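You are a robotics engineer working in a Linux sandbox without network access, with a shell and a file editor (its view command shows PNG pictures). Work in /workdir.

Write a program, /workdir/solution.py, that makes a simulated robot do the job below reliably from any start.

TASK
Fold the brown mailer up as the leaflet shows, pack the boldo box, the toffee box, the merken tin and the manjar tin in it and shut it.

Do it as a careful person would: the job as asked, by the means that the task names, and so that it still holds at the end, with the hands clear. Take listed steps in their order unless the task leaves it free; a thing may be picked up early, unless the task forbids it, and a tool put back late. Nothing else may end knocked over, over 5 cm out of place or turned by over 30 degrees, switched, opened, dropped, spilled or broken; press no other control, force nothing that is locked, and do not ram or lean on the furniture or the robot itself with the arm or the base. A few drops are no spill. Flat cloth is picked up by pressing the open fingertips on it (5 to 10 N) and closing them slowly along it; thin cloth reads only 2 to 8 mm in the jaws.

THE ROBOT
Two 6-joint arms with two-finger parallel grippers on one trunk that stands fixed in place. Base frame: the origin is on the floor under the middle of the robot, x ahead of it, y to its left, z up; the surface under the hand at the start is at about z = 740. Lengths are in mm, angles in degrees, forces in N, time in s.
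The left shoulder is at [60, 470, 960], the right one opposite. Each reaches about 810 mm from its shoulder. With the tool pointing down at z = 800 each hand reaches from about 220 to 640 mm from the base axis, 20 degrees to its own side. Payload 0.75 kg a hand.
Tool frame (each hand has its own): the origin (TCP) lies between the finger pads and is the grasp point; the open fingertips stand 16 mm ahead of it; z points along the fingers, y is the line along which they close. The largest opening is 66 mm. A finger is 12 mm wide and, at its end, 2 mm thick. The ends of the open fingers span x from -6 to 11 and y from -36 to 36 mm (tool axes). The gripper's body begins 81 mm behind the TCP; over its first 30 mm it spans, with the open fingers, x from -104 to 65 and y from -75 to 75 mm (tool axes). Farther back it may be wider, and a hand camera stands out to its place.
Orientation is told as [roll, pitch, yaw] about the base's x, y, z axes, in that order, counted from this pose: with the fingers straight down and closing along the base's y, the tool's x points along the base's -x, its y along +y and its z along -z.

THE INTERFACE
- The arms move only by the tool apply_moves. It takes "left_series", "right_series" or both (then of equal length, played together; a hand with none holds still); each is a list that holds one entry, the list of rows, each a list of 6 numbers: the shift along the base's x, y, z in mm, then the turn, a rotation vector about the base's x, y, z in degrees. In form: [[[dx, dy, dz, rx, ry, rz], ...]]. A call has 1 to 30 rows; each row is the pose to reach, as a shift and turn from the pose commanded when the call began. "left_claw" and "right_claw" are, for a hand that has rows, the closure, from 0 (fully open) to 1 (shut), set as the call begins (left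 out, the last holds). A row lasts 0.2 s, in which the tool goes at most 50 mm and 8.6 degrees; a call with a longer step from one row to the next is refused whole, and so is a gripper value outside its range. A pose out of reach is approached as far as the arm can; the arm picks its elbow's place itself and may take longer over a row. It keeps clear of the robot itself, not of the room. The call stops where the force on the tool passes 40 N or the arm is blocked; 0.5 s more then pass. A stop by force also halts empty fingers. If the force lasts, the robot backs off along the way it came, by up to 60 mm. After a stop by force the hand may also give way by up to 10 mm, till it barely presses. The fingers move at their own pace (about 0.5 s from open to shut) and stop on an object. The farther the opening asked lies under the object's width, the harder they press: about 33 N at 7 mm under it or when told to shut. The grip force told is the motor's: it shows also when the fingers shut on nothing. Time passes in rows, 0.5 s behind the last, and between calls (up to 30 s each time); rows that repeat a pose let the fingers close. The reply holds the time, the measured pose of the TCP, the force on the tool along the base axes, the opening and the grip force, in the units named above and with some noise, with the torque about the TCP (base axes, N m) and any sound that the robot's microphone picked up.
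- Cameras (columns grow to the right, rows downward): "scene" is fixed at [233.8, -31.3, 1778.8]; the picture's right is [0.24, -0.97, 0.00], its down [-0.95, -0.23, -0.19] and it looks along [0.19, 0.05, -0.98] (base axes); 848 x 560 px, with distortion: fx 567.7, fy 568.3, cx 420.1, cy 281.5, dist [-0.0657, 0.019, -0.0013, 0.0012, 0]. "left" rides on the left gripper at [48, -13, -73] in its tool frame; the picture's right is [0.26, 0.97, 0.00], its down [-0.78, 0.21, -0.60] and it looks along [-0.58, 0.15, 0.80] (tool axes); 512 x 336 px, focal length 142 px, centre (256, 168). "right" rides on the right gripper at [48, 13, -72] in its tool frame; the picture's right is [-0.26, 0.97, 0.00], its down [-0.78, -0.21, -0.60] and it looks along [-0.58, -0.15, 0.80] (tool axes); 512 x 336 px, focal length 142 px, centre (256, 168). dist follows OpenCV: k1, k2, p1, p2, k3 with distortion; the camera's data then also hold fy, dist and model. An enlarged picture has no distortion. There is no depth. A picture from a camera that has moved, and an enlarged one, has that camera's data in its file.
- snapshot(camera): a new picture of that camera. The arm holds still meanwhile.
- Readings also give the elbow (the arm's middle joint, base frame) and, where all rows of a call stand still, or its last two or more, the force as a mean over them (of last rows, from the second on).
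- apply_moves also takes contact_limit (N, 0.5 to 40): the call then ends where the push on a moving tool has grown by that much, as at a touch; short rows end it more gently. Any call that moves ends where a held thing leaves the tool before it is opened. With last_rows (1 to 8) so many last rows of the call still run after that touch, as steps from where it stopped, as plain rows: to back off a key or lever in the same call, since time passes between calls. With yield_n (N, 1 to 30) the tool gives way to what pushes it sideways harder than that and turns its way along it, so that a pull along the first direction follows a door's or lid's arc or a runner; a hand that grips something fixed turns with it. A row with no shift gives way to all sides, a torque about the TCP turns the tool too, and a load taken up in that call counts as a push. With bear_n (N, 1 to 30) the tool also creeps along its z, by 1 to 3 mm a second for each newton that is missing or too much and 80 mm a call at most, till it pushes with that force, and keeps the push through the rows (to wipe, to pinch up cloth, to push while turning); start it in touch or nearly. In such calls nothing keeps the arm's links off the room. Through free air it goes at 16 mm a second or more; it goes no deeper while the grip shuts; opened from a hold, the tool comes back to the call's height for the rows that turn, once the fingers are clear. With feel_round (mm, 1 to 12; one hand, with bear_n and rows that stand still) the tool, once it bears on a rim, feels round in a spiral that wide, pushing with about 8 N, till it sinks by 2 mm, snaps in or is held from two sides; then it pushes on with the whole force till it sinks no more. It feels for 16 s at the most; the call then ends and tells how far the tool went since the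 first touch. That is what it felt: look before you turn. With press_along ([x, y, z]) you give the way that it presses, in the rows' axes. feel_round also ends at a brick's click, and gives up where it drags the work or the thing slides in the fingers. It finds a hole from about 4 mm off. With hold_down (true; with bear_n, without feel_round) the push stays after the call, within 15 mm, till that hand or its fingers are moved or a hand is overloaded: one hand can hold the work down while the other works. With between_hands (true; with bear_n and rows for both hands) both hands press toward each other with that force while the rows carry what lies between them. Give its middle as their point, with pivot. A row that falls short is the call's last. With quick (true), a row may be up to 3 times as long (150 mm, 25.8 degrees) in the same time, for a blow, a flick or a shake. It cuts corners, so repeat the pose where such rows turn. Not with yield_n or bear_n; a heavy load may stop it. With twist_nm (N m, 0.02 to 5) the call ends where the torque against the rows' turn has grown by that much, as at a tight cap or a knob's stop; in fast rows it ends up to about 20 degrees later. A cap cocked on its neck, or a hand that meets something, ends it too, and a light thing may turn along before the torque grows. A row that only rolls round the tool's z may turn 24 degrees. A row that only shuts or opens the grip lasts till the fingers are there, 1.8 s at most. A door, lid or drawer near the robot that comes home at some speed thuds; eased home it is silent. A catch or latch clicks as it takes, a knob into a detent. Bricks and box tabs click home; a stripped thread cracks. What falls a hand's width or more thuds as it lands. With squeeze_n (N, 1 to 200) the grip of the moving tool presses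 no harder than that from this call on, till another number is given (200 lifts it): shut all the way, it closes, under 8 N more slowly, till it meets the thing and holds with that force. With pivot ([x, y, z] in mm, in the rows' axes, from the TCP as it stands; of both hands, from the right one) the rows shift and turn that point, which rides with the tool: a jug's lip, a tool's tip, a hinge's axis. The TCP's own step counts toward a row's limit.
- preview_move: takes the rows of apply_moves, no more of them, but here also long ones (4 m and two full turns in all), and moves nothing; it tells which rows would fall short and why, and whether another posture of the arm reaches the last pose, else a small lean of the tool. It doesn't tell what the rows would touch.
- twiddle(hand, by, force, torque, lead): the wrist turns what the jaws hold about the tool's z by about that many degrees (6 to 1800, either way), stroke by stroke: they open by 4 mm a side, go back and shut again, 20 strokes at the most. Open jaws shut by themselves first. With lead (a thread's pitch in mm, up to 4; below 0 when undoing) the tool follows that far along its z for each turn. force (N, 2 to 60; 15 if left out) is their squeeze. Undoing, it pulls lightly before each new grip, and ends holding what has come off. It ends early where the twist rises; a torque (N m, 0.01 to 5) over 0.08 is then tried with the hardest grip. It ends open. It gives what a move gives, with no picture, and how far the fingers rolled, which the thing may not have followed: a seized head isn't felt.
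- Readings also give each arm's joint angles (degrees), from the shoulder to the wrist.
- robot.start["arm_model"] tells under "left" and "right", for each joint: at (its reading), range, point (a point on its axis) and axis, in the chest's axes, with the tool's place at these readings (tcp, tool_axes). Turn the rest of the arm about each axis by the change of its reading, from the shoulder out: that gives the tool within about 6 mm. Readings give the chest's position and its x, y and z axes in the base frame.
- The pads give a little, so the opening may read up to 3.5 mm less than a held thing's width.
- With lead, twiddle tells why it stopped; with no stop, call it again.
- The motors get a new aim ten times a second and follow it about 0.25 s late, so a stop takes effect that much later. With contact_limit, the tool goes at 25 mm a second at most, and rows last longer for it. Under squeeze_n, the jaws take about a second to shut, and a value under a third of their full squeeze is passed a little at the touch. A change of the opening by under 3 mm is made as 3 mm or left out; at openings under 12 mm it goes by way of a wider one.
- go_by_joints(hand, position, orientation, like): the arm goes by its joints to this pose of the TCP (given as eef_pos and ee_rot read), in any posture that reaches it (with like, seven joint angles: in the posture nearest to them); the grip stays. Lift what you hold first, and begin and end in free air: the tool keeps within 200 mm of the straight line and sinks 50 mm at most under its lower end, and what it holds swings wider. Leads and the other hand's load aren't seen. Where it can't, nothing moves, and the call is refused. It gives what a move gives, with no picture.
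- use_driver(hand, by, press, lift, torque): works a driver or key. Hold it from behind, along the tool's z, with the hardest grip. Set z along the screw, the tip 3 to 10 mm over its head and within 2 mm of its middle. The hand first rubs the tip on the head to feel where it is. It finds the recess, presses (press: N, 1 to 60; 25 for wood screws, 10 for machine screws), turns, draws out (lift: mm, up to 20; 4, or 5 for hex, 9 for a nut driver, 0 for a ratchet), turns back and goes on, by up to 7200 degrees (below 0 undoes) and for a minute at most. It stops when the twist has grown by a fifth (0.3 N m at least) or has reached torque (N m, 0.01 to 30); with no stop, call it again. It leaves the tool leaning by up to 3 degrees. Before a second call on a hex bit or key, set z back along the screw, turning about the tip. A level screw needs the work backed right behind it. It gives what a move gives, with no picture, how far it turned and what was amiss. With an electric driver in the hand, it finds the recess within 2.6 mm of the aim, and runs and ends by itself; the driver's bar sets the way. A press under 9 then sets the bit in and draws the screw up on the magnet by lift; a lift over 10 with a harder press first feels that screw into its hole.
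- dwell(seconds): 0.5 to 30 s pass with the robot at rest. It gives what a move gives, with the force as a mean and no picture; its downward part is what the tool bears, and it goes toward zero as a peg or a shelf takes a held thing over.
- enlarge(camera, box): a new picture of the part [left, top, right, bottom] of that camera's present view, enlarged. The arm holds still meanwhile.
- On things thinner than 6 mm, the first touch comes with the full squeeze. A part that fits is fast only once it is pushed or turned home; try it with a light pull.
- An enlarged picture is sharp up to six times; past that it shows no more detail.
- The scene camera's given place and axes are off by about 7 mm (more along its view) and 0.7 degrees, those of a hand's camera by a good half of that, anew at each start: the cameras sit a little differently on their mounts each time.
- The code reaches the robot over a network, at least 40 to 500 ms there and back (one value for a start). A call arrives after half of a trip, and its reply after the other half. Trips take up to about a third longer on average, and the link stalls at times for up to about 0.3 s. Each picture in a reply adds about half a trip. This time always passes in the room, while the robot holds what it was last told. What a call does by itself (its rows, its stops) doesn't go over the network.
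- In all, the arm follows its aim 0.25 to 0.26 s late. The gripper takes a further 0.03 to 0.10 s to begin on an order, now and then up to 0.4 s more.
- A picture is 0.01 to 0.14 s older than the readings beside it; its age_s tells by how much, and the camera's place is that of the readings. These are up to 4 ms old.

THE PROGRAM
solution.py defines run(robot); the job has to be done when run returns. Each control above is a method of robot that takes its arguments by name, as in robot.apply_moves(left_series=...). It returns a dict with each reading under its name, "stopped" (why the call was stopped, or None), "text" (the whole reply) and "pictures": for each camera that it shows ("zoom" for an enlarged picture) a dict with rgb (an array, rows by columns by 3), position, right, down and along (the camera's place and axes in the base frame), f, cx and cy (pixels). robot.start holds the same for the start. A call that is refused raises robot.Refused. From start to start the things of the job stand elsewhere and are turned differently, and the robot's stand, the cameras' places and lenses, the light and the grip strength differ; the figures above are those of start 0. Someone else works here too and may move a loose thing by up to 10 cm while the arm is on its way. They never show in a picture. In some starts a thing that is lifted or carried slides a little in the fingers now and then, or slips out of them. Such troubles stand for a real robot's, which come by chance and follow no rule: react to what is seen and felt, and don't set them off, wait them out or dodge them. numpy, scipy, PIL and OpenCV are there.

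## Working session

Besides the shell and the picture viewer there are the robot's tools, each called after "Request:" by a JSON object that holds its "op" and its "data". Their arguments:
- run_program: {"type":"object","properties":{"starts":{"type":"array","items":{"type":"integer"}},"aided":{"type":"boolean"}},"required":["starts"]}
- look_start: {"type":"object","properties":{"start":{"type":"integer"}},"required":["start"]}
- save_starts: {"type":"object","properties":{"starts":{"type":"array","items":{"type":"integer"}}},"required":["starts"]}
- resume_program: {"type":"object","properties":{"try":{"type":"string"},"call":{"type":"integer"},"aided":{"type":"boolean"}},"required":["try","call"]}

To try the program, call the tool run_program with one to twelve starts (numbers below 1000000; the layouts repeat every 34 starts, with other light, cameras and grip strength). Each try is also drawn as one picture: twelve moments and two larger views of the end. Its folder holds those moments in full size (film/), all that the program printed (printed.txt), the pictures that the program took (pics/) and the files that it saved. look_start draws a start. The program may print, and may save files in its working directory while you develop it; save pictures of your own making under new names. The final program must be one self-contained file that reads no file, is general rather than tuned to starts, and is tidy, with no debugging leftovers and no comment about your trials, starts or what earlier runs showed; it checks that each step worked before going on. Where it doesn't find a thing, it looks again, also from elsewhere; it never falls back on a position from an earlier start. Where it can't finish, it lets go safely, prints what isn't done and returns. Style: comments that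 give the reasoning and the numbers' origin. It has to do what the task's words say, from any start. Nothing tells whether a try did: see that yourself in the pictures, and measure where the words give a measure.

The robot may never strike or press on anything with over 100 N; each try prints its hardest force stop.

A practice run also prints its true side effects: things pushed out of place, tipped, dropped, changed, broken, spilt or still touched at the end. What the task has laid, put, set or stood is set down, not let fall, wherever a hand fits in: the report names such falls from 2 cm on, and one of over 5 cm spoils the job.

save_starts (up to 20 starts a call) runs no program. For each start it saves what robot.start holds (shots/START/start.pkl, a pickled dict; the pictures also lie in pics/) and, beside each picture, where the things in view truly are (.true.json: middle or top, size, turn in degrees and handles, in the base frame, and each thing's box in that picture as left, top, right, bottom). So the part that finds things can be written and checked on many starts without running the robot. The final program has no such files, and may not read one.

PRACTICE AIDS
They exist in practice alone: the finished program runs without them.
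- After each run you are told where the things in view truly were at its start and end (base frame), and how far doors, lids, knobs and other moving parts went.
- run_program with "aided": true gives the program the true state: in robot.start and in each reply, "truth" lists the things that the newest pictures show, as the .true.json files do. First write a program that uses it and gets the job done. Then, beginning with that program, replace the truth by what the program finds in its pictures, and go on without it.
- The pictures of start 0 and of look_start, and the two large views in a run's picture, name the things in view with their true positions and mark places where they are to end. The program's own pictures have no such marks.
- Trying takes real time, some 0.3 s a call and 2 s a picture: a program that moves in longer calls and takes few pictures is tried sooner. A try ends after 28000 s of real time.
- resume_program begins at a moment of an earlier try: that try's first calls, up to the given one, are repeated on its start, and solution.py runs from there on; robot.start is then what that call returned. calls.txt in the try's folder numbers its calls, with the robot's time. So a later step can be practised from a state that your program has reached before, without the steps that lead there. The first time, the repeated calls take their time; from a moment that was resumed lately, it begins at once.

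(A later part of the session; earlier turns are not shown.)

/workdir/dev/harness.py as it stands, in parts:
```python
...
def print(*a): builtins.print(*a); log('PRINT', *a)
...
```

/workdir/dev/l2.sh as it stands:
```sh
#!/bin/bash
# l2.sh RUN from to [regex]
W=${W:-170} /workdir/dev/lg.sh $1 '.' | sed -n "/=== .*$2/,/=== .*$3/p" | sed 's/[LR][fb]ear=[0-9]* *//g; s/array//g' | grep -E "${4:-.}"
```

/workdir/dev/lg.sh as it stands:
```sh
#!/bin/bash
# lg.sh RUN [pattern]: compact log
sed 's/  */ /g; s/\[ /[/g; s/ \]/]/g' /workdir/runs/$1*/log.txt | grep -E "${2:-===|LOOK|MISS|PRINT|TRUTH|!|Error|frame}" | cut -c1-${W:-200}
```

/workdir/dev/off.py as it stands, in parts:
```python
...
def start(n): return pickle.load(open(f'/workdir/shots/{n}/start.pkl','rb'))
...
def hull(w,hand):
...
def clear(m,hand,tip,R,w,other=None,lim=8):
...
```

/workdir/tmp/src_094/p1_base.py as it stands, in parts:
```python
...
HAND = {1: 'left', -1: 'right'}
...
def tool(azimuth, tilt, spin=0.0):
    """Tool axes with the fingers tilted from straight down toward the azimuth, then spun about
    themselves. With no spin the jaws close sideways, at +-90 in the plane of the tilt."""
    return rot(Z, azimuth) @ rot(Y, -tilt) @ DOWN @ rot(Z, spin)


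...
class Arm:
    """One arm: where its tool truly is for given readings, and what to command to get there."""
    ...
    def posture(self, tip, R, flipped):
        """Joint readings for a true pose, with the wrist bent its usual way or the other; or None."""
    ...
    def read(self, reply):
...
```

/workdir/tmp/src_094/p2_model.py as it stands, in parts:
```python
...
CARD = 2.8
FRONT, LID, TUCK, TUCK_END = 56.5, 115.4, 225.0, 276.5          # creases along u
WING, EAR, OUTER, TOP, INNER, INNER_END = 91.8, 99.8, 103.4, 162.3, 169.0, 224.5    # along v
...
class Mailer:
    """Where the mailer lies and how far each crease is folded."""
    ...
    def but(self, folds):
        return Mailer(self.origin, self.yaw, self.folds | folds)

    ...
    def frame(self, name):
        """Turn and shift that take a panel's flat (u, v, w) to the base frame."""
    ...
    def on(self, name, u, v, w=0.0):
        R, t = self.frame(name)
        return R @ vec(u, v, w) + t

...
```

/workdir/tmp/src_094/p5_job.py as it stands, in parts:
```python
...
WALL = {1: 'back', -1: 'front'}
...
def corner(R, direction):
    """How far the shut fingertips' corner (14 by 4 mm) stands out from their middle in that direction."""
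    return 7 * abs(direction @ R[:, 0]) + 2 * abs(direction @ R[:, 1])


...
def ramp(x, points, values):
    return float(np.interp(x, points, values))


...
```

```bash
cd /workdir; W=190 dev/l2.sh 094_start7 'right ears' 'left wall' | head -50; echo; W=190 dev/l2.sh 094_start27 'front wall' 'left ears' | head -64; W=220 dev/l2.sh 094_start27 'shutting' 'NOPE' 'LOOK|PRINT|!'
```

```text
=== the right ears: call 400, t 0, real 680
[404] pin:1174 l [-13.4 11.7 13.5] e [-1.4 1.7 -1.5] F [-8 9 5] w0 
[405] pin:1175 l [-13. 10. 5.4] e [-1. -0. -0.4] F [3 -4 15] w0 
[409] sweep:1352 r [87.9 -168.6 49.6] e [-2.3 -0. -0.3] F [-10 -4 4] w0 
[410] sweep:1353 r [80.9 -137.4 20.6] e [1.3 -1.1 0.3] F [-11 -5 6] w0 
[411] sweep:1354 r [29.6 -73.8 17.] e [-0.9 -0.7 -1.3] F [-6 -8 7] w0 
[413] sweep:1356 r [18.6 -190.4 81.7] e [-0.1 1.8 -0.7] F [9 4 -8] w0 
[415] sweep:1352 r [-87.5 -170.6 49.9] e [-1.5 -1.2 -1.4] F [-5 -4 7] w0 
 ![416] right hand out of reach, approached as far as the arm can: row 3 (row 3: the arm would meet the robot's body; short by 14.0 mm and 0.0 degrees)
[416] sweep:1353 r [-81.7 -155.1 38.4] e [-3.4 -18.6 16.9] F [-4 -5 6] w0 
 ![417] right hand out of reach, approached as far as the arm can: row 1 (row 1: the arm would meet the robot's body; short by 27.0 mm and 1.0 degrees)
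[417] sweep:1354 r [-79.9 -153.4 37.2] e [-49.7 -79.8 18.9] F [-4 -5 6] w0 
 ![419] stopped in row 3 (right hand): the force on the tool passed its limit at 40 N (the readings are from after the stop); the commanded pose is now the measured one
[419] sweep:1356 r [-68.8 -138.2 29.1] e [0. 0. 0.] F [7 5 -8] w0 
PRINT folding the right ears: the move was stopped: stopped in row 3 (right hand): the force on the tool passed its limit at 40 N (the readings are from after the stop); the commanded pose i
[420] let_go:1039 r [-69.1 -138.5 29.1] e [-0.3 -0.3 -0.] F [6 5 -8] w0 
[421] let_go:1040 r [-69.5 -138.6 29.] e [-0.7 -0.4 -0.1] F [7 5 -8] w16 
[422] let_go:1041 r [-74.6 -168.2 108.8] e [-1. 0. 3.3] F [6 6 -7] w16 
[424] let_go:1039 l [-11.9 10. 6.1] e [0.3 -0.2 0.] F [9 -9 -5] w0 
[425] let_go:1040 l [-11.7 10.7 6.2] e [0.5 0.5 0.] F [3 -4 -5] w16 
[426] let_go:1041 l [-12.9 27.5 89.1] e [-1.3 0.3 -3.5] F [10 -11 -6] w16 
[432] LOOK true tilt 0 [389.5 -1.] 0.4 f=82 b=75 
[432] LOOK seen [388.2 -0.9] 0.6 f=81 b=75 tuck=2 (share 0.96, 2.8 s)
 MISS [-1.4 0.1] 0.1 
[436] pin:1174 l [-13.6 11.6 14.2] e [-1.6 1.6 -0.8] F [-8 9 5] w0 
[437] pin:1175 l [-13. 9.9 5.1] e [-1. -0.1 -0.7] F [0 0 15] w0 
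[441] sweep:1352 r [-85.9 -170.8 51.2] e [-1.2 -1.1 -1.] F [-6 -5 5] w0 
 ![442] right hand out of reach, approached as far as the arm can: row 3 (row 3: the arm would meet the robot's body; short by 10.0 mm and 0.0 degrees)
[442] sweep:1353 r [-79.6 -152.3 36.8] e [-2.6 -15.5 14.4] F [-5 -5 6] w0 
 ![443] right hand out of reach, approached as far as the arm can: row 1 (row 1: the arm would meet the robot's body; short by 12.0 mm and 0.0 degrees)
[443] sweep:1354 r [-73.2 -143.4 26.8] e [-43.1 -69.9 8.5] F [-4 -6 6] w0 
[445] sweep:1356 r [-29.2 -190.8 79.6] e [0.2 0.4 -2.9] F [8 5 -7] w0 
[446] unpin:1179 l [-10.3 59.8 114.3] e [1.7 -0.9 -0.2] F [10 -10 -6] w0 
[453] LOOK true tilt 0 [390.3 -1.4] 0.5 f=79 b=74 Rout=3 Rtop=-7
[453] LOOK seen [389.4 -1.6] 0.5 f=79 b=75 tuck=2 Lwing=2 Rtop=-2 (share 0.95, 3.2 s)
 MISS [-0.9 -0.2] 0.0 Rtop+5
[457] pin:1174 l [-12.5 11.4 14.4] e [-0.5 1.4 -0.6] F [-8 9 4] w0 
[458] pin:1175 l [-11.9 9.7 5.3] e [0.1 -0.3 -0.4] F [2 -2 14] w0 
[462] sweep:1352 r [-41.1 -165.4 59.] e [-1.5 -1. -0.8] F [-6 -4 5] w0 
[463] sweep:1353 r [-35.5 -129.3 30.] e [-0. 0.1 0.2] F [-6 -5 6] w0 
[464] sweep:1354 r [-24.9 -76.7 17.7] e [4.5 -2.6 -0.7] F [-6 -7 5] w0 
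[466] sweep:1356 r [-29.7 -190.5 84.3] e [0.6 0.7 -0.4] F [8 5 -8] w0 
[467] unpin:1179 l [-12.7 59.5 114.5] e [-0.7 -1.2 -0.] F [10 -10 -5] w0 
[474] LOOK true tilt 0 [390.2 -1.4] 0.5 f=77 b=75 
[474] LOOK seen [389. -1.4] 0.5 f=79 b=75 Rtop=-2 (share 0.95, 2.7 s)
 MISS [-1.2 -0.1] -0.0 Rfear+3
=== the left wall: call 474, t 0, real 851

=== the front wall: call 273, t 0, real 414
[276] drag:1212 l [-1.7 179.7 14.6] e [-1.6 1.8 -0.4] F [2 -1 4] w0 
[279] drag:1212 r [-1.3 -179.2 14.7] e [-1.4 -1.1 -0.3] F [2 3 5] w0 
[280] drag:1213 l [-0.2 177. 4.5] e [-0.3 -1. -0.3] F [0 -2 14] w0 r [1.1 -178.1 4.3] e [1.1 -0.1 -0.5] F [1 1 14] w0 
[281] drag:1215 l [99.4 168.1 3.8] e [0.2 -0.3 -0.7] F [-14 7 16] w0 r [67.6 -185.7 3.8] e [-1.2 0.7 -0.5] F [-12 -5 14] w0 
[282] drag:1221 l [103.1 196.2 93.2] e [1.1 -1.9 -0.7] F [0 -1 -8] w0 r [65. -214.2 93.8] e [0. 1.4 -0.1] F [10 9 -5] w0 
[289] LOOK true tilt 0 [384.8 15.9] -9.2 b=77 
[289] LOOK seen [384.1 16.3] -9.2 f=2 b=76 Lwing=2 -2 (share 0.96, 0.9 s)
 MISS [-0.8 0.4] 0.0 
[292] pin:1174 r [-50.1 -62.8 13.7] e [-0.5 -2.7 -1.3] F [-7 -9 4] w0 
[293] pin:1175 r [-49.6 -60.7 5.2] e [0.3 -0.8 0.] F [1 0 16] w0 
[295] lift_edge:1268 l [-80. 119.7 44.] e [0.2 1.4 -0.6] F [2 -1 4] w66 
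[296] lift_edge:1271 l [-81.4 121.8 14.3] e [-1.5 -0.8 -0.3] F [1 -1 4] w66 
[298] lift_edge:1272 l [-78.7 122.4 5.6] e [1.9 3.8 1.] F [-8 15 13] w66 | tilt 0 [384.9 15.9] -9.2 b=77 
[300] lift_edge:1274 l [-79.9 117. 5.8] e [-0.1 -1.3 1.2] F [-3 10 -6] w66 | tilt 0 [385.1 15.7] -9.0 b=77 
[302] lift_edge:1275 l [-80.3 115.6 17.6] e [-0.5 -1.2 0.5] F [0 7 -9] w66 | tilt 0 [385.1 15.7] -9.0 b=77 
[304] lift_edge:1281 l [-79.9 101.9 37.3] e [0.4 1.7 -1.8] F [-5 10 3] w66 | tilt 0 [385.1 15.7] -9.0 b=77 
[306] lift_edge:1282 l [-79.7 128.8 25.3] e [0.5 0.8 0.8] F [9 -10 -6] w66 | tilt 0 [385. 15.7] -9.0 b=77 
[308] lift_edge:1283 l [-77.8 128.6 94.7] e [2.3 0.3 0.3] F [0 0 -8] w66 | tilt 0 [385. 15.7] -9.0 b=77 
[309] unpin:1179 r [-50.3 -99.7 118.1] e [-0.1 1.4 0.2] F [8 11 -4] w0 
[316] LOOK true tilt 0 [385.3 16.3] -9.0 b=77 
[316] LOOK seen [384.1 16.5] -9.0 f=2 b=76 lid=2 Lwing=2 (share 0.94, 1.5 s)
 MISS [-1.1 0.2] 0.0 
[319] tilt_wall:1303 l [-82.9 157.3 92.1] e [1.9 -1. 4.8] F [1 -1 6] w66 
[320] tilt_wall:1304 l [-87.8 126.1 9.7] e [-2.5 2.3 -5.1] F [-6 6 5] w66 
[321] tilt_wall:1305 l [-84.6 119.9 7.] e [0.2 -0.5 0.4] F [-6 6 6] w66 
[322] tilt_wall:1306 l [-82.5 118.7 6.4] e [2.1 -2.1 -0.3] F [-2 2 4] w51 
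 ![323] stopped in row 10 (left hand): the held thing left the tool; the commanded pose is now the measured one
[324] tilt_wall:1309 l [-73.5 121.9 21.1] e [-3.5 2.4 -5.9] F [-14 8 9] w37 
[327] pin:1174 r [-25.7 -71.8 14.] e [-1. -1.7 -1.] F [-6 -8 5] w0 
[328] pin:1175 r [-24.7 -70.9 5.1] e [0.2 -1. -0.1] F [-2 -3 14] w0 
[330] tilt_wall:1313 l [-78.5 122.4 15.7] e [-1.4 2.7 -6.2] F [12 -8 -5] w38 
[331] tilt_wall:1314 l [-78.8 120.1 19.8] e [-2.1 0.5 -2.1] F [2 -1 -5] w45 
[332] tilt_wall:1315 l [-71.1 125.5 28.6] e [-0.8 0.6 -2.] F [-1 0 -8] w45 
[333] tilt_wall:1316 l [-41.1 149.4 100.7] e [-2.3 0.2 -2.] F [11 -7 -4] w45 
[337] LOOK true tilt 0 [385.1 16.7] -8.1 b=76 
[337] LOOK seen [384.1 17.7] -8.0 f=2 b=74 lid=3 Ltop=-2 Lwing=4 -2 Rwing=2 (share 0.92, 0.9 s)
 MISS [-1. 0.9] 0.1 Lwing+4
PRINT folding the front: the wall stayed flat; looking again
[338] let_go:1039 r [-24.1 -70.7 6.7] e [1.5 0.9 1.7] F [-2 -1 -6] w0 
[339] let_go:1040 r [-23.8 -70.1 7.3] e [1.9 1.5 2.2] F [-1 -1 -5] w16 
[340] let_go:1041 r [-24.3 -83.2 94.6] e [-0.2 0.3 -0.3] F [0 -1 -8] w16 
[345] LOOK true tilt 0 [384.8 16.7] -8.0 b=76 
[345] LOOK seen [383.5 17.] -8.1 f=3 b=74 lid=3 Lwing=3 Rwing=2 (share 0.95, 1.4 s)
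 MISS [-1.3 0.3] -0.0 lid+3
[348] tilt_wall:1303 l [-82.7 157.3 92.2] e [2.1 -1. 4.9] F [-2 0 -2] w66 
[349] tilt_wall:1304 l [-88. 124.8 10.8] e [-3. 1. -4.] F [-6 6 6] w66 
[350] tilt_wall:1305 l [-84. 120.5 6.2] e [0.9 -0.1 -0.4] F [-5 5 6] w66 
[351] tilt_wall:1306 l [-83.8 120. 6.2] e [1. -0.6 -0.4] F [-5 5 5] w51 
[352] tilt_wall:1309 l [-70. 121. 26.5] e [-0.1 1.1 -0.5] F [-13 8 14] w51 
[355] pin:1174 r [-26.8 -72.3 13.2] e [-2.1 -2. -1.8] F [-8 -9 5] w0 
[356] pin:1175 r [-24.8 -70.1 5.2] e [0.2 -0.1 0.] F [-1 -2 12] w0 
[358] tilt_wall:1313 l [-76.2 121.1 20.1] e [0.7 1.1 -1.7] F [10 -7 -2] w51 
[359] tilt_wall:1314 l [-76.2 120.2 23.1] e [0.6 0.1 1.3] F [-4 3 -1] w58 
[360] tilt_wall:1315 l [-69.8 125.9 29.] e [0.6 0.7 -1.6] F [-1 0 -8] w58 
[361] tilt_wall:1316 l [-39.4 151. 101.8] e [-0.2 1.4 -1.] F [11 -5 -4] w58 
[365] LOOK true tilt 0 [387.2 14.6] -8.8 f=27 b=76 
[365] LOOK seen [386.7 15.4] -8.8 f=26 b=74 lid=3 Lwing=4 -2 Rtop=2 Rwing=2 (share 0.89, 0.8 s)
 MISS [-0.5 0.9] -0.0 Lwing+3
[367] raise_wall:1333 l [-111.4 170.5 75.7] e [-2.1 0.7 -1.] F [2 -2 6] w66 
[368] raise_wall:1334 l [-95.1 149.5 51.6] e [1.7 0.1 0.5] F [-4 4 7] w66 
[369] raise_wall:1335 l [-80.7 128.2 27.8] e [0.4 0.2 0.1] F [-3 2 8] w66 
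[370] raise_wall:1336 l [-79.3 126.9 29.8] e [0.6 -1.2 1.2] F [-3 2 -8] w30 
[371] raise_wall:1337 l [-78.3 128.7 29.1] e [1. 0.6 -0.3] F [-1 2 -5] w2 
[874] LOOK true tilt 0 [394.8 5.4] 4.6 f=89 b=91 lid=91 tuck=88 Lout=90 Ltop=83 Lin=96 Lwing=92 Rout=90 Rtop=82 Rin=97 Rwing=91
[874] LOOK seen [394.1 5.5] 4.5 f=92 b=92 lid=91 tuck=148 Lout=91 Ltop=84 Lin=98 Lwing=94 Rout=91 Rtop=79 Rin=99 Rwing=92 (share 1.00, 1.9 s)
PRINT The mailer is folded, packed and shut.
```

```bash
cd /workdir; cat dev/dry.py; grep -h "would meet\|out of reach" runs/09[34]*/log.txt | cut -c1-170 | sort | uniq -c | sort -rn | head -30; grep -l "would meet" runs/09[34]*/log.txt
```

```text
"""dry.py starts...: ../solution.py on a kinematic stand-in; catches exceptions, reach errors and near hits"""
import os,pickle,sys,json,collections
N=int(sys.argv[1]); os.makedirs(f'/workdir/tmp/dry{N}',exist_ok=True); os.chdir(f'/workdir/tmp/dry{N}')
G={'__name__':'sol','DRY':1}; exec(compile(open('/workdir/solution.py').read(),'solution.py','exec'),G); globals().update({k:G[k] for k in ('np','Rotation','rot','DOWN','TIP','HANDS','Z','Mailer','Good','GOODS')})
O={}; exec(open('/workdir/dev/off.py').read(),O); HITS={}; LOW=[]; FULL=os.environ.get('FULL')
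S=O['start'](N); T={t['name']:t for t in json.load(open(f'/workdir/shots/{N}/pics/000_scene.true.json'))['things']}
for k in range(N%34,200,34):
    if os.path.exists(f'/workdir/shots/{k}'): T={t['name']:t for t in json.load(open(f'/workdir/shots/{k}/pics/000_scene.true.json'))['things']}|T
def stack():
    f=sys._getframe(); out=[]
    while f: out.append(f); f=f.f_back
    return {f.f_code.co_name:f for f in out[::-1]}
def where():
    st=stack(); names=[k for k in st if hasattr(G['Job'],k) and k not in('go','until','fold','carry','insist')]
    return '/'.join(f'{k}' for k in names[-2:])+f':{st[names[-1]].f_lineno}'+('(swing)' if 'swing' in st else '')
def check(s,h,swing=False):
    job=G['JOB'][0]; a=s.arm[h]; tip,R=a.chain(s.q[h])[:2]; other=[k for k in HANDS if k!=h][0]; hits={}
    if job.mailer is None: return
    H={k:tip+p@R.T for k,p in O['hull'](s.w[h],h).items()}; P=np.vstack(list(H.values()))
    if 'prepare' not in stack() and 'pack' not in stack(): LOW.append(P[P[:,2]<790])
    d=np.maximum(P[:,0]-195,P[:,2]-853).min()
    if d<0: hits['base']=d
    for k,p in H.items():
        if not k.startswith('fing') and p[:,2].min()<746: hits[k+'/table']=p[:,2].min()-740
    held=stack().get('put_aside') or stack().get('pack'); held=held and held.f_locals['name']
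    for n,g in job.goods.items():
        if n!=held and n not in PACKED:
            L=np.abs((P-g.centre)@rot(Z,g.yaw))-np.array([g.length,g.width,g.height])/2; d=np.linalg.norm(L.clip(0),axis=1).min()
            if d<8: hits[n]=d
    if held and 'carry' in stack():
        for n,g in job.goods.items():
            if n!=held and n not in PACKED and np.linalg.norm((g.centre-tip)[:2])<60 and tip[2]-job.goods[held].height+14<g.centre[2]+g.height/2+3: hits['load/'+n]=np.linalg.norm((g.centre-tip)[:2])
    t2,R2=s.arm[other].chain(s.q[other])[:2]
    if np.linalg.norm(t2-tip)<330:
        from scipy.spatial import cKDTree
        d=cKDTree(np.vstack([t2+p@R2.T for p in O['hull'](s.w[other],other).values()])).query(P)[0].min()
        if d<25: hits['hands']=d
    if swing or FULL:
        for c in filter(None,O['clear'](job.mailer,h,tip,R,s.w[h],lim=6).split(', ')):
            k,d=c.rsplit(' ',1)
            if swing or not k.startswith('fing'): hits[k]=int(d)
    for k,d in hits.items():
        e=HITS.setdefault((where(),h[0]),{}); e[k]=min(e.get(k,99),int(d))
class Fake:
    n=0; rows=0; calls=collections.Counter()
    class Refused(Exception): pass
    def __init__(s):
        s.start=S; s.arm={h:G['Arm'](h,S) for h in HANDS}
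        s.cmd={h:(a.command[0]-a.command[1]@TIP,a.command[1]) for h,a in s.arm.items()}; s.w={h:a.width for h,a in s.arm.items()}; s.q={h:a.q for h,a in s.arm.items()}
    def reply(s,kind,text=''):
        s.calls[kind]+=1; r={'text':text,'stopped':None,'pictures':dict(S['pictures'],zoom=S['pictures']['left'])}
        for h,a in s.arm.items():
            p,R=a.chain(s.q[h])[:2]; r[h+'_eef_pos']=p-R@TIP; r[h+'_ee_rot']=Rotation.from_matrix(R@DOWN.T).as_euler('xyz',degrees=True)
            r[h+'_joint angles']=np.insert(s.q[h],2,0); r[h+'_contact_force']=[0,0,0]; r[h+'_wrist_torque']=[0,0,0]; r[h+'_gripper_width']=s.w[h]; r[h+'_grip_force']=0
        return r
    def apply_moves(s,**k):
        st=stack()
        for h,a in s.arm.items():
            if h+'_series' not in k: continue
            p0,R0=s.cmd[h]; s.rows+=len(k[h+'_series'][0])
            if h+'_claw' in k: s.w[h]=66*(1-k[h+'_claw'])
            if 'pick' in st and s.w[h]<1: s.w[h]=G['JOB'][0].goods[st['pick'].f_locals['name']].width-1.5
            if 'tilt_wall' in st and k.get('squeeze_n')==20: s.w[h]=51
            for row in np.array(k[h+'_series'][0]):
                p,R=p0+row[:3],rot(row[3:])@R0; q=a.solve(a.chain,p+R@TIP,R,s.q[h])
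                if q is None: print('no ik',where(),h,p); continue
                if np.abs(q-s.q[h]).max()>25: HITS.setdefault((where(),h[0]),{})['fast joints']=int(np.abs(q-s.q[h]).max())
                s.q[h]=q; s.n+=1
                if s.n%3==0: check(s,h)
            s.cmd[h]=(p,R); check(s,h)
        return s.reply('move','heard: click' if 'latch' in st else '')
    def go_by_joints(s,hand,position,orientation,like):
        q0=s.q[hand]
        for k in np.linspace(0,1,7)[1:]: s.q[hand]=q0+k*(np.delete(like,2)-q0); check(s,hand,True)
        s.q[hand]=np.delete(like,2); s.cmd[hand]=(np.array(position),Rotation.from_euler('xyz',orientation,degrees=True).as_matrix()@DOWN); return s.reply('swing')
    def __getattr__(s,k): return lambda *a,**kw: s.reply(k)
A=G['Arm']; A.PRIOR=A.PRIOR*0; A.command_for=lambda a,q,strain,drag,o=None: a.chain(q)[:2]; A.calibrate=lambda a,s: 0
t=T['brown mailer']; G['find_blank']=lambda v: (setattr(v,'card',np.ones(3)),Mailer((*t['centre'][:2],740),t['yaw']+90))[1]
G['place_camera']=lambda v,b,d: (setattr(v,'card',np.ones(3)),(v.pose,200))[1]; G['read_mailer']=lambda v,b,e: (b.but(e),1)
PACKED=[]; _pack=G['Job'].pack; G['Job'].pack=lambda j,name: (_pack(j,name),PACKED.append(name)); G['areas_inside']=lambda *a: {n:999*(n in PACKED) for n in GOODS}
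def fg(view,name,card,floor=0):
    g=G['JOB'][0].goods.get(name); t=T.get(name,{'centre':(450,300*(1 if 'box' in name else -1),755),'yaw':0}); return g or Good(name,t['centre'],t['yaw']),0
G['find_good']=fg
f=Fake(); G['_inner_run'](f)
L=open('log.txt').read().split('\n')
if any('Traceback' in l for l in L): print('\n'.join(L[-8:]))
print(N,dict(f.calls),'rows',f.rows)
for (w,h),d in HITS.items(): print('  ',w,h,d)
pickle.dump(np.vstack(LOW) if LOW else 0,open('low.pkl','wb'))
      1    ![500] right hand out of reach, approached as far as the arm can: row 4 (row 4: the arm would meet the robot's body; short by 9.0 mm and 0.0 degrees)
      1    ![443] right hand out of reach, approached as far as the arm can: row 1 (row 1: the arm would meet the robot's body; short by 12.0 mm and 0.0 degrees)
      1    ![442] right hand out of reach, approached as far as the arm can: row 3 (row 3: the arm would meet the robot's body; short by 10.0 mm and 0.0 degrees)
      1    ![435] right hand out of reach, approached as far as the arm can: row 3 (row 3: the arm would meet the robot's body; short by 7.0 mm and 0.0 degrees)
      1    ![428] right hand out of reach, approached as far as the arm can: row 1 (row 1: the arm would meet the robot's body; short by 34.0 mm and 1.0 degrees)
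      1    ![427] right hand out of reach, approached as far as the arm can: row 2 (row 2: the arm would meet the robot's body; short by 10.0 mm and 0.0 degrees)
      1    ![422] right hand out of reach, approached as far as the arm can: row 1 (row 1: the arm would meet the robot's body; short by 33.0 mm and 0.0 degrees)
      1    ![421] right hand out of reach, approached as far as the arm can: row 2 (row 2: the arm would meet the robot's body; short by 8.0 mm and 0.0 degrees)
      1    ![417] right hand out of reach, approached as far as the arm can: row 1 (row 1: the arm would meet the robot's body; short by 27.0 mm and 1.0 degrees)
      1    ![416] right hand out of reach, approached as far as the arm can: row 3 (row 3: the arm would meet the robot's body; short by 14.0 mm and 0.0 degrees)
      1    ![413] right hand out of reach, approached as far as the arm can: row 4 (row 4: the arm would meet the robot's body; short by 14.0 mm and 0.0 degrees)
      1    ![408] right hand out of reach, approached as far as the arm can: row 4 (row 4: the arm would meet the robot's body; short by 4.0 mm and 0.0 degrees)
      1    ![401] right hand out of reach, approached as far as the arm can: row 2 (row 2: the arm would meet the robot's body; short by 6.0 mm and 0.0 degrees)
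runs/093_start10/log.txt
runs/093_start2/log.txt
runs/093_start7/log.txt
runs/094_start19/log.txt
runs/094_start24/log.txt
runs/094_start28/log.txt
runs/094_start29/log.txt
runs/094_start7/log.txt
```

```bash
cd /workdir; cat src/p2_model.py src/p4_eyes.py
```

```text
# ---------------------------------------------------------------- the mailer

# Flat blank, measured in enlarged pictures: u runs from the floor's middle toward the lid, v to the
# left, w up from the card's middle plane. A panel: its parent, a point and the direction of its
# crease (a positive turn folds it up), and its outline; the left half is given, the right mirrored.
CARD = 2.8
FRONT, LID, TUCK, TUCK_END = 56.5, 115.4, 225.0, 276.5          # creases along u
WING, EAR, OUTER, TOP, INNER, INNER_END = 91.8, 99.8, 103.4, 162.3, 169.0, 224.5    # along v
FRONT_END = 114.0
ACROSS = {
    'floor': (None, None, None, [(FRONT, OUTER), (-FRONT, OUTER)]),
    'front': ('floor', (-FRONT, 0), Y, [(-FRONT, EAR), (-FRONT_END, EAR), (-FRONT_END, 11), (-106, 7), (-104, 0)]),
    'back': ('floor', (FRONT, 0), -Y, [(LID, EAR), (FRONT, EAR)]),
    'lid': ('back', (LID, 0), -Y, [(TUCK, WING), (LID, WING)]),
    'tuck': ('lid', (TUCK, 0), -Y, [(TUCK_END, 66), (274.9, 74), (270.3, 80.8), (263.5, 85.4), (255.5, 87), (TUCK, 87)]),
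}
SIDEWAYS = {
    'front ear': ('front', (0, EAR), X, [(-59.5, EAR), (-59.5, 146.5), (-64, 151), (-97, 151), (-111, 127), (-112.5, EAR)]),
    'back ear': ('back', (0, EAR), X, [(112.5, EAR), (111, 127), (97, 151), (64, 151), (59.5, 146.5), (59.5, EAR)]),
    'outer': ('floor', (0, OUTER), X, [(57.5, OUTER), (57.5, TOP), (-57.5, TOP), (-57.5, OUTER)]),
    'top': ('outer', (0, TOP), X, [(53.5, TOP), (53.5, INNER), (-53.5, INNER), (-53.5, TOP)]),
    'inner': ('top', (0, INNER), X, [(53.2, INNER), (50, INNER_END), (-50, INNER_END), (-53.2, INNER)]),
    'wing': ('lid', (0, WING), X, [(218, WING), (200, 141), (164, 141), (141, 127), (129.5, 116.5), (122, 107), (116.5, WING)]),
}


def all_panels():
    panels = {}
    for name, (parent, point, axis, half) in ACROSS.items():
        panels[name] = (parent, point, axis, np.array(half + [(u, -v) for u, v in half[::-1] if v]))
    for hand, s in SIDE.items():
        for name, (parent, point, axis, outline) in SIDEWAYS.items():
            parent = parent if parent in ACROSS else f'{hand} {parent}'
            panels[f'{hand} {name}'] = (parent, (0, s * point[1]), s * axis, np.array(outline[::s]) * (1, s))
    return panels


def rim(step=5):
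    """Points along the panels' outlines: their panels' numbers, and for each its (u, v) with those
    1 mm inward and 1 mm along."""
    numbers, points = [], []
    for number, (_, _, _, outline) in enumerate(PANELS.values()):
        for a, b in zip(outline, np.roll(outline, -1, 0)):
            count, (du, dv) = int(np.linalg.norm(b - a) / step), unit(b - a)
            numbers += [number] * count
            points += [a + (b - a) * (k + 0.5) / count + [(0, 0), (-dv, du), (du, dv)] for k in range(count)]
    return np.array(numbers), np.array(points)


def panel_map():
    """The panels' numbers on a 1 mm grid of (u + 300, v + 300); -1 is no card."""
    grid = np.full((600, 600), -1, np.int16)
    for number, (_, _, _, outline) in enumerate(PANELS.values()):
        cv2.fillPoly(grid, [np.int32(16 * (outline[:, ::-1] + 300))], number, shift=4)
    return grid


PANELS = all_panels()
RIM_PANEL, RIM = rim()
PANEL_MAP = panel_map()
CORNER_SPLITS = np.cumsum([len(panel[3]) for panel in PANELS.values()])[:-1]


class Mailer:
    """Where the mailer lies and how far each crease is folded."""

    def __init__(self, origin, yaw, folds=None):
        self.origin, self.yaw = np.array(origin, float), yaw       # the table under the floor's middle
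        self.folds = {name: 0.0 for name in PANELS if name != 'floor'} | (folds or {})
        self.frames = {}

    def but(self, folds):
        return Mailer(self.origin, self.yaw, self.folds | folds)

    def moved(self, x, y, turn):
        return Mailer(self.origin + (x, y, 0), self.yaw + turn, self.folds)

    def at(self, u, v, z=0.0):
        """A point given in the mailer's own axes, z above the table."""
        return self.origin + rot(Z, self.yaw) @ vec(u, v, z)

    def along(self, u, v, z=0.0):
        return rot(Z, self.yaw) @ vec(u, v, z)

    def own(self, point):
        return rot(Z, -self.yaw) @ (point - self.origin)

    def frame(self, name):
        """Turn and shift that take a panel's flat (u, v, w) to the base frame."""
        if name not in self.frames:
            parent, point, axis, _ = PANELS[name]
            if parent is None:
                self.frames[name] = rot(Z, self.yaw), self.origin + CARD / 2 * Z
            else:
                R, t = self.frame(parent)
                turn, point = rot(axis, self.folds[name]), vec(*point, 0)
                self.frames[name] = R @ turn, t + R @ (point - turn @ point)
        return self.frames[name]

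    def on(self, name, u, v, w=0.0):
        R, t = self.frame(name)
        return R @ vec(u, v, w) + t

    def corners(self):
        return np.vstack([panel[3] @ self.frame(name)[0].T[:2] + self.frame(name)[1] for name, panel in PANELS.items()])

    def outline(self, eye):
        """For each rim point, on the face that is turned to the eye: itself, and the points 1 mm
        inward and 1 mm along the rim."""
        R, t = (np.array(a)[RIM_PANEL] for a in zip(*map(self.frame, PANELS)))
        face = np.sign(((eye - t) * R[:, :, 2]).sum(1))
        return RIM @ R[:, :, :2].transpose(0, 2, 1) + (t + CARD / 2 * face[:, None] * R[:, :, 2])[:, None]

    def first_hit(self, eye, points):
        """How far in front of each point the card is first met from the eye (below 0: behind it),
        and the normal of the panel that is met."""
        length = np.linalg.norm(points - eye, axis=1)
        ahead, normals = np.full(len(points), -1e3), np.zeros_like(points)
        for number, name in enumerate(PANELS):
            R, t = self.frame(name)
            start, rays = (eye - t) @ R, (points - eye) @ R
            share = (np.copysign(CARD / 2, start[2]) - start[2]) / (rays[:, 2] + 1e-9)
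            cell = np.clip(start[:2] + share[:, None] * rays[:, :2] + 300.5, 0, 599).astype(int)
            hit = (PANEL_MAP[cell[:, 0], cell[:, 1]] == number) & (share > 0) & ((1 - share) * length > ahead)
            ahead[hit], normals[hit] = ((1 - share) * length)[hit], R[:, 2] * np.sign(start[2])
        return ahead, normals

    def shows(self, eye):
        """Which rim points show as an edge: those that are not hidden or seen edge-on, and beyond
        which no card goes on in about the same plane."""
        points, inward, _ = self.outline(eye).transpose(1, 0, 2)
        ahead, normals = self.first_hit(eye, points + 2 * (inward - points))
        beyond, others = self.first_hit(eye, points - 4.5 * (inward - points))
        flush = (np.abs(beyond) < 8) & ((normals * others).sum(1) > 0.85)
        slant = (normals * (eye - points)).sum(1) / np.linalg.norm(eye - points, axis=1)
        return (np.abs(ahead) < 1) & (beyond < 12) & ~flush & (slant > 0.12)


# ---------------------------------------------------------------- the goods

# Length, width and height; the tins are round.
GOODS = {'toffee box': (66, 40, 22), 'boldo box': (70, 42, 30), 'manjar tin': (50, 50, 30), 'merken tin': (42, 42, 30)}


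class Good:
    """A box or tin: its middle, the way its length points, and which of its three sizes
    now are its length, width and height (it may have tumbled)."""

    def __init__(self, name, centre, yaw, order=(0, 1, 2)):
        self.name, self.centre, self.yaw, self.order = name, np.array(centre, float), yaw, order
        self.length, self.width, self.height = (GOODS[name][k] for k in order)
        self.round = 'tin' in name and order[2] == 2

    def shape(self):
        """Points that span it, from its middle and in its own axes."""
        if 'tin' in self.name:
            points = [(np.cos(a), np.sin(a), z) for a in np.radians(np.arange(0, 360, 15)) for z in (-1, 1)]
        else:
            points = [(x, y, z) for x in (-1, 1) for y in (-1, 1) for z in (-1, 1)]
        return (np.array(points) * GOODS[self.name] / 2)[:, self.order]

    def points(self):
        return self.centre + self.shape() @ rot(Z, self.yaw).T


class Eyes:
    """The three cameras, and what is learned about them on the flat blank."""

    def __init__(self, rig):
        self.rig = rig
        pictures = rig.robot.start['pictures']
        self.lens = {camera: dict(picture, rgb=np.zeros_like(picture['rgb'])) for camera, picture in pictures.items()}
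        self.seat = {hand: rig.arm[hand].seat(pictures[hand]) for hand in HANDS}
        self.scene = given_pose(pictures['scene'])
        self.card = {}          # the card's colour in each camera
        self.packed = []        # the goods last seen in the box

    def pose(self, camera):
        if camera == 'scene':
            return self.scene
        return self.rig.arm[camera].camera(self.rig.arm[camera].q, self.seat[camera])

    def view(self, camera, points=None):
        """A new picture, enlarged on the points if there are any."""
        if points is not None:
            whole = View(self.lens[camera], self.pose(camera))
            pixels, size = whole.pixels(points), vec(*whole.rgb.shape[1::-1])
            box = np.r_[(pixels.min(0) - 12).clip(0, size), (pixels.max(0) + 12).clip(0, size)].astype(int)
            if min(box[2:] - box[:2]) > 30:
                return View(self.rig.take(self.rig.robot.enlarge(camera=camera, box=box.tolist()))['pictures']['zoom'], self.pose(camera))
        return View(self.rig.take(self.rig.robot.snapshot(camera=camera))['pictures'][camera], self.pose(camera))

    def calibrate(self, hand, blank, poses):
        """Show the blank to the hand's camera from those of the poses that are in reach, and fit the
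        arm's corrections."""
        arm, shots = self.rig.arm[hand], []
        for tip, R, flipped in poses:
            if arm.posture(tip, R, flipped) is not None:
                self.rig.travel(hand, tip, R, flipped)
                shots.append((self.view(hand), arm.q))
        self.rig.park(hand)
        self.fit_arm(hand, blank, shots)
        self.card[hand] = np.median([view.card for view, _ in shots], 0)

    def fit_arm(self, hand, blank, shots):
        """A picture may be misread while its pose is unsure. So each is read again from the pose that
        all the others give it, and the reading that meets the most edges counts."""
        arm, seat, sights, counts = self.rig.arm[hand], self.seat[hand], {}, {}
        for again, doubt in enumerate((2, 2) if hand in self.card else (8, 4, 2)):
            for k, (view, q) in enumerate(shots):
                if again and len(sights) > 1:
                    arm.calibrate([sight for j, sight in sights.items() if j != k])
                view.pose = arm.camera(q, seat)
                pose, count = place_camera(view, blank, doubt)
                if count > max(90, 0.95 * counts.get(k, 0)):
                    sights[k], counts[k] = (q, seat, pose), count
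        if len(sights) < max(2, len(shots) / 2) or np.median(arm.calibrate(list(sights.values()))) > 3:
            raise Failed(f'the {hand} camera does not see the blank where it should lie')

    def place_scene(self, blank):
        """Correct the scene camera's pose on the blank."""
        view = self.view('scene', blank.outline(self.scene[0])[:, 0])
        pose, count = place_camera(view, blank, 2)
        if count > 90:
            self.scene = pose

    def measure(self, cameras, before, expected):
        """The mailer as the cameras see it now. Where it has moved, the enlarged pictures may have
        cut it off, so new ones are taken."""
        for _ in range(4):
            around = np.vstack([before.corners(), before.but(expected).corners()])
            views = {camera: self.view(camera, around) for camera in cameras}
            found, share = read_mailer(list(views.values()), before, expected)
            if share > 0.7 and np.linalg.norm(found.origin - before.origin) < 20:
                # The smallest top shows 750 mm2 of its colour; the red tin's rim adds up to 450 of yellow.
                areas = [areas_inside(view, found, self.card[camera]) for camera, view in views.items()]
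                self.packed = [name for name in GOODS if np.median([area[name] for area in areas]) > 500]
                return found
            before = found
        raise Failed('the mailer is not seen clearly')

    def good(self, camera, name, floor=0.0):
        found, miss = find_good(self.view(camera), name, self.card[camera], floor)
        return found if miss < 3.5 else None
```

```bash
cd /workdir; for f in $(grep -l "would meet" runs/09[34]*/log.txt); do echo "## $f"; grep -A1 "would meet" $f | grep -v "would meet\|^--" | sed 's/  */ /g' | cut -c1-110; grep -B12 -m1 "would meet" $f | grep -E "LOOK seen|sweep" | tail -2 | sed 's/  */ /g' | cut -c1-120; grep "calibrated right" $f | tail -1 | sed 's/  */ /g; s/.*foot/foot/'; done; cat dev/off.py | head -60
```

```text
## runs/093_start10/log.txt
[435] sweep:1343 r [ -82.5 -149.7 33.2] e [ -3.5 -13.3 12.5] F [-5 -6 5] w0 
[432] sweep:1346 r [ 18.3 -191.6 81.6] e [-0.4 0.6 -0.9] F [ 9 4 -8] w0 
[434] sweep:1342 r [ -86.6 -170.5 49.9] e [ 0.2 -1.2 -0.3] F [-4 -5 5] w0 
foot [ 2.1 0.7 -4.1 0.2 0. -0.2]
## runs/093_start2/log.txt
[408] sweep:1343 r [ -77.4 -139.9 23.5] e [ 0.8 -3.3 2.1] F [-4 -6 8] w0 
[405] sweep:1346 r [ 18.8 -190.7 83.8] e [0.1 1.5 1.4] F [ 8 4 -8] w0 
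[407] sweep:1342 r [ -87.8 -170.3 50.5] e [-1.9 -0.7 -0.5] F [-6 -5 5] w0 
foot [ 1.4 -2.7 0.2 0. 0.3 0. ]
## runs/093_start7/log.txt
[427] sweep:1343 r [ -82.7 -159.5 42.6] e [ -3.9 -23. 21.7] F [-3 -5 5] w0 
[428] sweep:1344 r [ -82.6 -158.2 42.2] e [-53. -84.4 23.9] F [-6 -5 6] w0 
[424] sweep:1346 r [ 18.4 -192.6 82.4] e [-0.2 -0.4 -0.1] F [ 8 4 -8] w0 
[426] sweep:1342 r [ -87.4 -170.8 49.5] e [-1. -1.4 -1. ] F [-4 -5 5] w0 
foot [-1.1 -6. -1.1 0.5 0.3 -0.5]
## runs/094_start19/log.txt
[500] sweep:1353 r [ -78.8 -142.4 27.7] e [-0.7 -5.8 6.2] F [-3 -4 5] w0 
[497] sweep:1356 r [ 17.7 -191.4 80.7] e [-1. 0.7 -1.8] F [ 7 4 -8] w0 
[499] sweep:1352 r [ -86.9 -169.3 49.4] e [-1. 0.1 -1.8] F [-5 -4 5] w0 
foot [ 3. 5.1 -1.9 0.2 0.1 -0.2]
## runs/094_start24/log.txt
[421] sweep:1353 r [ -82.6 -159.2 40.2] e [ -3.9 -22.8 18.9] F [-3 -2 6] w0 
[422] sweep:1354 r [ -82.3 -159. 40.2] e [-52.2 -85.5 21.9] F [-4 -3 6] w0 
[418] sweep:1356 r [ 18.4 -192.6 80.8] e [-0.2 -0.5 -1.6] F [ 8 5 -8] w0 
[420] sweep:1352 r [ -87. -169.7 51.5] e [-0.8 -0.3 0.5] F [-5 -4 4] w0 
foot [ 8.6 3.2 -3.1 0.4 0.1 -0.2]
## runs/094_start28/log.txt
[413] sweep:1353 r [ -80.8 -145.1 30.1] e [-1.9 -8.3 9.9] F [-4 -5 6] w0 
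[410] sweep:1356 r [ 16.7 -192. 81.4] e [-2. 0.2 -1.1] F [ 8 4 -9] w0 
[412] sweep:1352 r [ -87.4 -171.5 49.6] e [-0.8 -1.7 -0.2] F [-4 -3 5] w0 
foot [ 4.4 4.3 -1.4 0.2 0.1 -0.2]
## runs/094_start29/log.txt
[401] sweep:1353 r [ -83.9 -156.9 38.5] e [ -4.8 -20.4 17.8] F [-4 -4 6] w0 
[398] sweep:1356 r [ 19. -192.5 82. ] e [ 0.3 -0.3 -0.5] F [ 9 4 -8] w0 
[400] sweep:1352 r [ -87. -169.5 49.9] e [-0.5 0. -0.4] F [-5 -5 6] w0 
foot [ 6.7 9.3 1.4 -0.1 0.3 -0.2]
## runs/094_start7/log.txt
[416] sweep:1353 r [ -81.7 -155.1 38.4] e [ -3.4 -18.6 16.9] F [-4 -5 6] w0 
[417] sweep:1354 r [ -79.9 -153.4 37.2] e [-49.7 -79.8 18.9] F [-4 -5 6] w0 
[442] sweep:1353 r [ -79.6 -152.3 36.8] e [ -2.6 -15.5 14.4] F [-5 -5 6] w0 
[443] sweep:1354 r [ -73.2 -143.4 26.8] e [-43.1 -69.9 8.5] F [-4 -6 6] w0 
[413] sweep:1356 r [ 18.6 -190.4 81.7] e [-0.1 1.8 -0.7] F [ 9 4 -8] w0 
[415] sweep:1352 r [ -87.5 -170.6 49.9] e [-1.5 -1.2 -1.4] F [-5 -4 7] w0 
foot [-1.2 -6. -0.7 0.4 0.4 -0.5]
import pickle, glob, numpy as np
exec(''.join(open(f).read() for f in sorted(glob.glob('/workdir/src/p*.py'))))
np.set_printoptions(precision=1, suppress=True, linewidth=200)
def start(n): return pickle.load(open(f'/workdir/shots/{n}/start.pkl','rb'))
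def track(arm, poses, q=None, n=12):
    """joints along straight legs; returns list of q or None"""
    q = arm.q if q is None else q; out=[]
    p0,R0 = arm.true(q)[:2]
    for p1,R1 in poses:
        w = rvec(R1@R0.T)
        for k in range(1,n+1):
            q2 = arm.solve(arm.true, p0+(p1-p0)*k/n, rot(w,k/n)@R0, q)
            if q2 is None: out.append(None); return out
            q=q2
        out.append(q); p0,R0=p1,R1
    return out
def boxpts(x0,x1,y0,y1,d0,d1,n=5):
    g=np.array(np.meshgrid(*[np.linspace(0,1,n)]*3)).reshape(3,-1).T; g=g[((g==0)|(g==1)).any(1)]
    return np.array([x0,y0,-d0])+g*[x1-x0,y1-y0,d0-d1]
def hull(w,hand):
    P={}
    for nm,s in (('fing+',1),('fing-',-1)):
        pts=[]
        for d in (0,4,8,13,19,26,34,42,51,60,74,88):
            hx=np.interp(d,[0,60,68,88],[7,30,30,20]); t=np.interp(d,[0,58,88],[2,27,25])
            pts+=[(x,s*(w/2+y),-d) for x in np.linspace(-hx,hx,5) for y in (0,t/2,t)]
        P[nm]=np.array(pts)
    P['rail']=np.vstack([boxpts(-32,24,y,y+38,88,111,4) for y in (-76,-38,0,38)])
    P['motor']=boxpts(-35,20,-22,22,111,150,4); P['wrist']=boxpts(-28,28,-32,32,150,230)
    P['d405']=np.array([(x,y,-d) for x0,d0,x1,d1 in((-104,110,-55,128),(-107,135,-70,150),(-55,128,-35,135)) for k in np.linspace(0,1,5) for x,d in [(x0+k*(x1-x0),d0+k*(d1-d0))] for y in np.linspace(-24,24,4)])
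    c=-13*SIDE[hand]; P['cube']=boxpts(36,63,c-13,c+13,84,108,3)
    return P
def polydist(P,poly):
    a=poly; b=np.roll(poly,-1,0); e=b-a; d=P[:,None]-a
    t=np.clip((d*e).sum(2)/np.maximum((e*e).sum(1),1e-9),0,1); dist=np.linalg.norm(d-t[...,None]*e,axis=2).min(1)
    cr=((a[:,1]>P[:,None,1])!=(b[:,1]>P[:,None,1]))&(P[:,None,0]<a[:,0]+(P[:,None,1]-a[:,1])*e[:,0]/np.where(e[:,1]==0,1e-9,e[:,1]))
    return np.where(cr.sum(1)%2==1,0,dist),np.where(cr.sum(1)%2==1,dist,0)
def clear(m,hand,tip,R,w,other=None,lim=8):
    out=[]; H={k:tip+p@R.T for k,p in hull(w,hand).items()}
    for k,P in H.items():
        z=P[:,2].min()-740
        if z<lim: out.append(f'{k}/table {z:.0f}')
        pl=np.maximum(P[:,0]-164,P[:,2]-828).min()
        if pl<lim: out.append(f'{k}/plate {pl:.0f}')
        for n in PANELS:
            Q,t=m.frame(n); L=(P-t)@Q; o,i=polydist(L[:,:2],PANELS[n][3]); d=np.hypot(o,L[:,2]).min()-1.4
            ins=o==0
            if ins.any() and L[ins,2].min()<0<L[ins,2].max(): d=-min(-L[ins,2].min(),L[ins,2].max(),i[np.abs(L[:,2])<12].max(initial=0))-1.4
            if d<lim and (t+Q@vec(*PANELS[n][3].mean(0),0))[2]>743: out.append(f'{k}/{n} {d:.0f}')
    if other:
        O=np.vstack([other[1]+p@other[2].T for p in hull(other[3],other[0]).values()]); A=np.vstack(list(H.values()))
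        from scipy.spatial import cKDTree; out.append(f'hands {cKDTree(O).query(A)[0].min():.0f}')
    return ', '.join(out)
def ik(arm,tip,R):
    """all postures: both wrist flips, wrapped"""
    q0=arm.solve(arm.true,tip-215*R[:,2]-215*Z,DOWN,arm.q); out=[]
    if q0 is None: return []
    for q4 in (0,60,-60,120,-120):
        for q5 in (50,-40):
            for q6 in (-100,0,100):
```

```bash
cd /workdir/dev; cat > t10.py <<'E'
exec(open('/workdir/dev/off.py').read())
S=start(7)
for s in (1,-1):
  hand=HAND[s]; arm=Arm(hand,S); e=-1
  m=Mailer((389,0,740),0,{'front':78,'back':75,f'{hand} front ear':20 if s>0 else 0,f'{hand} back ear':83})
  wall=WALL[e]; ear=f'{hand} {wall} ear'; st=m.folds[ear]
  for h0,h1,tilt,spin in ((10,0,48,90),(0,0,48,90),(-5,-5,48,90),(10,0,48,-90),(10,0,40,90)):
    out=[]
    for angle,off,back in ((st,10,100),(st,10,45),(st,8,0),(st,0,0),(40,0,0),(80,0,0),(145,0,0),(75,4,0)):
      k=m.but({ear:angle,wall:ramp(angle,(st,st+25),(78,88))}); outside=-k.frame(ear)[0][:,2]
      R=tool(m.yaw-s*(90+e*ramp(angle,(0,140),(h0,h1))),tilt,spin*s)
      tip=k.on(ear,e*(FRONT+ramp(angle,(80,135),(24,16))),s*(EAR+37),-CARD/2)+outside*(corner(R,outside)+off)-back*R[:,2]
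      H={n:tip+p@R.T for n,p in hull(0,hand).items()}
      n=min(H,key=lambda n:H[n][:,0].min()); P=H[n]; i=P[:,0].argmin()
      q=arm.posture(tip,R,False)
      out.append(f"{angle}: {n} x{P[i,0]:.0f} z{P[:,2].min():.0f} {'NOIK' if q is None else ''} [{clear(k,hand,tip,R,0,lim=3)}]")
    print(hand,h0,h1,tilt,spin); print('    '+'\n    '.join(out))
E
timeout 200 python3 t10.py | cut -c1-150
```

```text
left 10 0 48 90
    20: d405 x189 z887  []
    20: d405 x195 z850  []
    20: d405 x202 z820  [fing+/left front ear 2]
    20: d405 x209 z822  [fing+/left front ear -4, fing-/left front ear -0]
    40: d405 x228 z822  [fing+/left front ear 0, fing-/left front ear 1]
    80: d405 x252 z822  [fing+/left front ear 0, fing-/left front ear 1]
    145: d405 x253 z814  [fing+/left front ear -1, fing-/left front ear 1]
    75: d405 x249 z822  []
left 0 0 48 90
    20: d405 x216 z887  []
    20: d405 x216 z850  []
    20: d405 x218 z820  [fing+/left front ear 1]
    20: d405 x225 z822  [fing+/left front ear -7, fing-/left front ear -2]
    40: d405 x242 z822  [fing+/left front ear -1, fing-/left front ear 1]
    80: d405 x260 z822  [fing+/left front ear 0, fing-/left front ear 1]
    145: d405 x253 z814  [fing+/left front ear -1, fing-/left front ear 1]
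    75: d405 x258 z822  []
left -5 -5 48 90
    20: d405 x230 z887  []
    20: d405 x226 z850  []
    20: d405 x225 z820  [fing+/left front ear -0]
    20: d405 x233 z822  [fing+/left front ear -8, fing-/left front ear -3]
    40: d405 x249 z822  [fing+/left front ear -1, fing-/left front ear 1]
    80: d405 x268 z822  [fing+/left front ear 0, fing-/left front ear 1]
    145: d405 x260 z814  [fing+/left front ear -0, fing-/left front ear 1]
    75: d405 x266 z822  []
left 10 0 48 -90
    20: cube x238 z887  []
    20: cube x244 z850  []
    20: cube x251 z821  [fing-/left front ear 2]
    20: cube x258 z822  [fing+/left front ear -0, fing-/left front ear -4]
    40: cube x277 z823  [fing+/left front ear 1, fing-/left front ear 0]
    80: cube x299 z823  [fing+/left front ear 1, fing-/left front ear 0]
    145: cube x297 z815  [fing+/left front ear 1, fing-/left front ear -1]
    75: cube x296 z823  []
left 10 0 40 90
    20: d405 x192 z909  []
    20: d405 x197 z867  []
    20: d405 x203 z833  [fing+/left front ear 1]
    20: d405 x211 z835  [fing+/left front ear -5, fing-/left front ear -1]
    40: d405 x230 z835  [fing+/left front ear -1, fing-/left front ear 1]
    80: d405 x253 z835  [fing+/left front ear 0, fing-/left front ear 2]
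    145: d405 x253 z827  [fing+/left front ear -4, fing-/left front ear 1]
    75: d405 x250 z835  []
right 10 0 48 90
    0: d405 x171 z884  []
    0: d405 x178 z847  []
    0: d405 x186 z817  [fing+/right front ear 2, fing-/right front ear -1]
    0: d405 x193 z819  [fing+/right front ear -4, fing-/right front ear -9]
    40: d405 x229 z822  [fing+/right front ear 1, fing-/right front ear 0]
    80: d405 x252 z822  [fing+/right front ear 1, fing-/right front ear 0]
    145: d405 x253 z814  [fing+/right front ear 1, fing-/right front ear -1]
    75: d405 x249 z822  []
right 0 0 48 90
    0: d405 x202 z884  []
    0: d405 x202 z847  []
    0: d405 x204 z817  [fing+/right front ear -1, fing-/right front ear -3]
    0: d405 x212 z819  [fing+/right front ear -9, fing-/right front ear -11]
    40: d405 x243 z822  [fing+/right front ear 1, fing-/right front ear -0]
    80: d405 x260 z822  [fing+/right front ear 1, fing-/right front ear 0]
    145: d405 x253 z814  [fing+/right front ear 1, fing-/right front ear -1]
    75: d405 x258 z822  []
right -5 -5 48 90
    0: d405 x217 z884  []
    0: d405 x213 z847  []
    0: d405 x212 z817  [fing+/right front ear -3, fing-/right front ear -4]
    0: d405 x220 z819  [fing+/right front ear -11, fing-/right front ear -12]
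    40: d405 x250 z822  [fing+/right front ear 1, fing-/right front ear -1]
    80: d405 x268 z822  [fing+/right front ear 1, fing-/right front ear 0]
    145: d405 x260 z814  [fing+/right front ear 1, fing-/right front ear -0]
    75: d405 x266 z822  []
right 10 0 48 -90
    0: cube x220 z884  []
    0: cube x227 z847  []
    0: cube x235 z818  [fing+/right front ear -1, fing-/right front ear 2]
    0: cube x243 z819  [fing+/right front ear -9, fing-/right front ear -4]
    40: cube x277 z822  [fing+/right front ear 0, fing-/right front ear 1]
    80: cube x299 z823  [fing+/right front ear 0, fing-/right front ear 1]
    145: cube x297 z815  [fing+/right front ear -1, fing-/right front ear 1]
    75: cube x296 z823  []
right 10 0 40 90
    0: d405 x174 z906  []
    0: d405 x181 z864  []
    0: d405 x188 z830  [fing+/right front ear 1, fing-/right front ear -2]
    0: d405 x195 z832  [fing+/right front ear -5, fing-/right front ear -10]
    40: d405 x231 z835  [fing+/right front ear 1, fing-/right front ear -1]
    80: d405 x253 z835  [fing+/right front ear 2, fing-/right front ear 0]
    145: d405 x253 z827  [fing+/right front ear 1, fing-/right front ear -4]
    75: d405 x250 z835  []
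```

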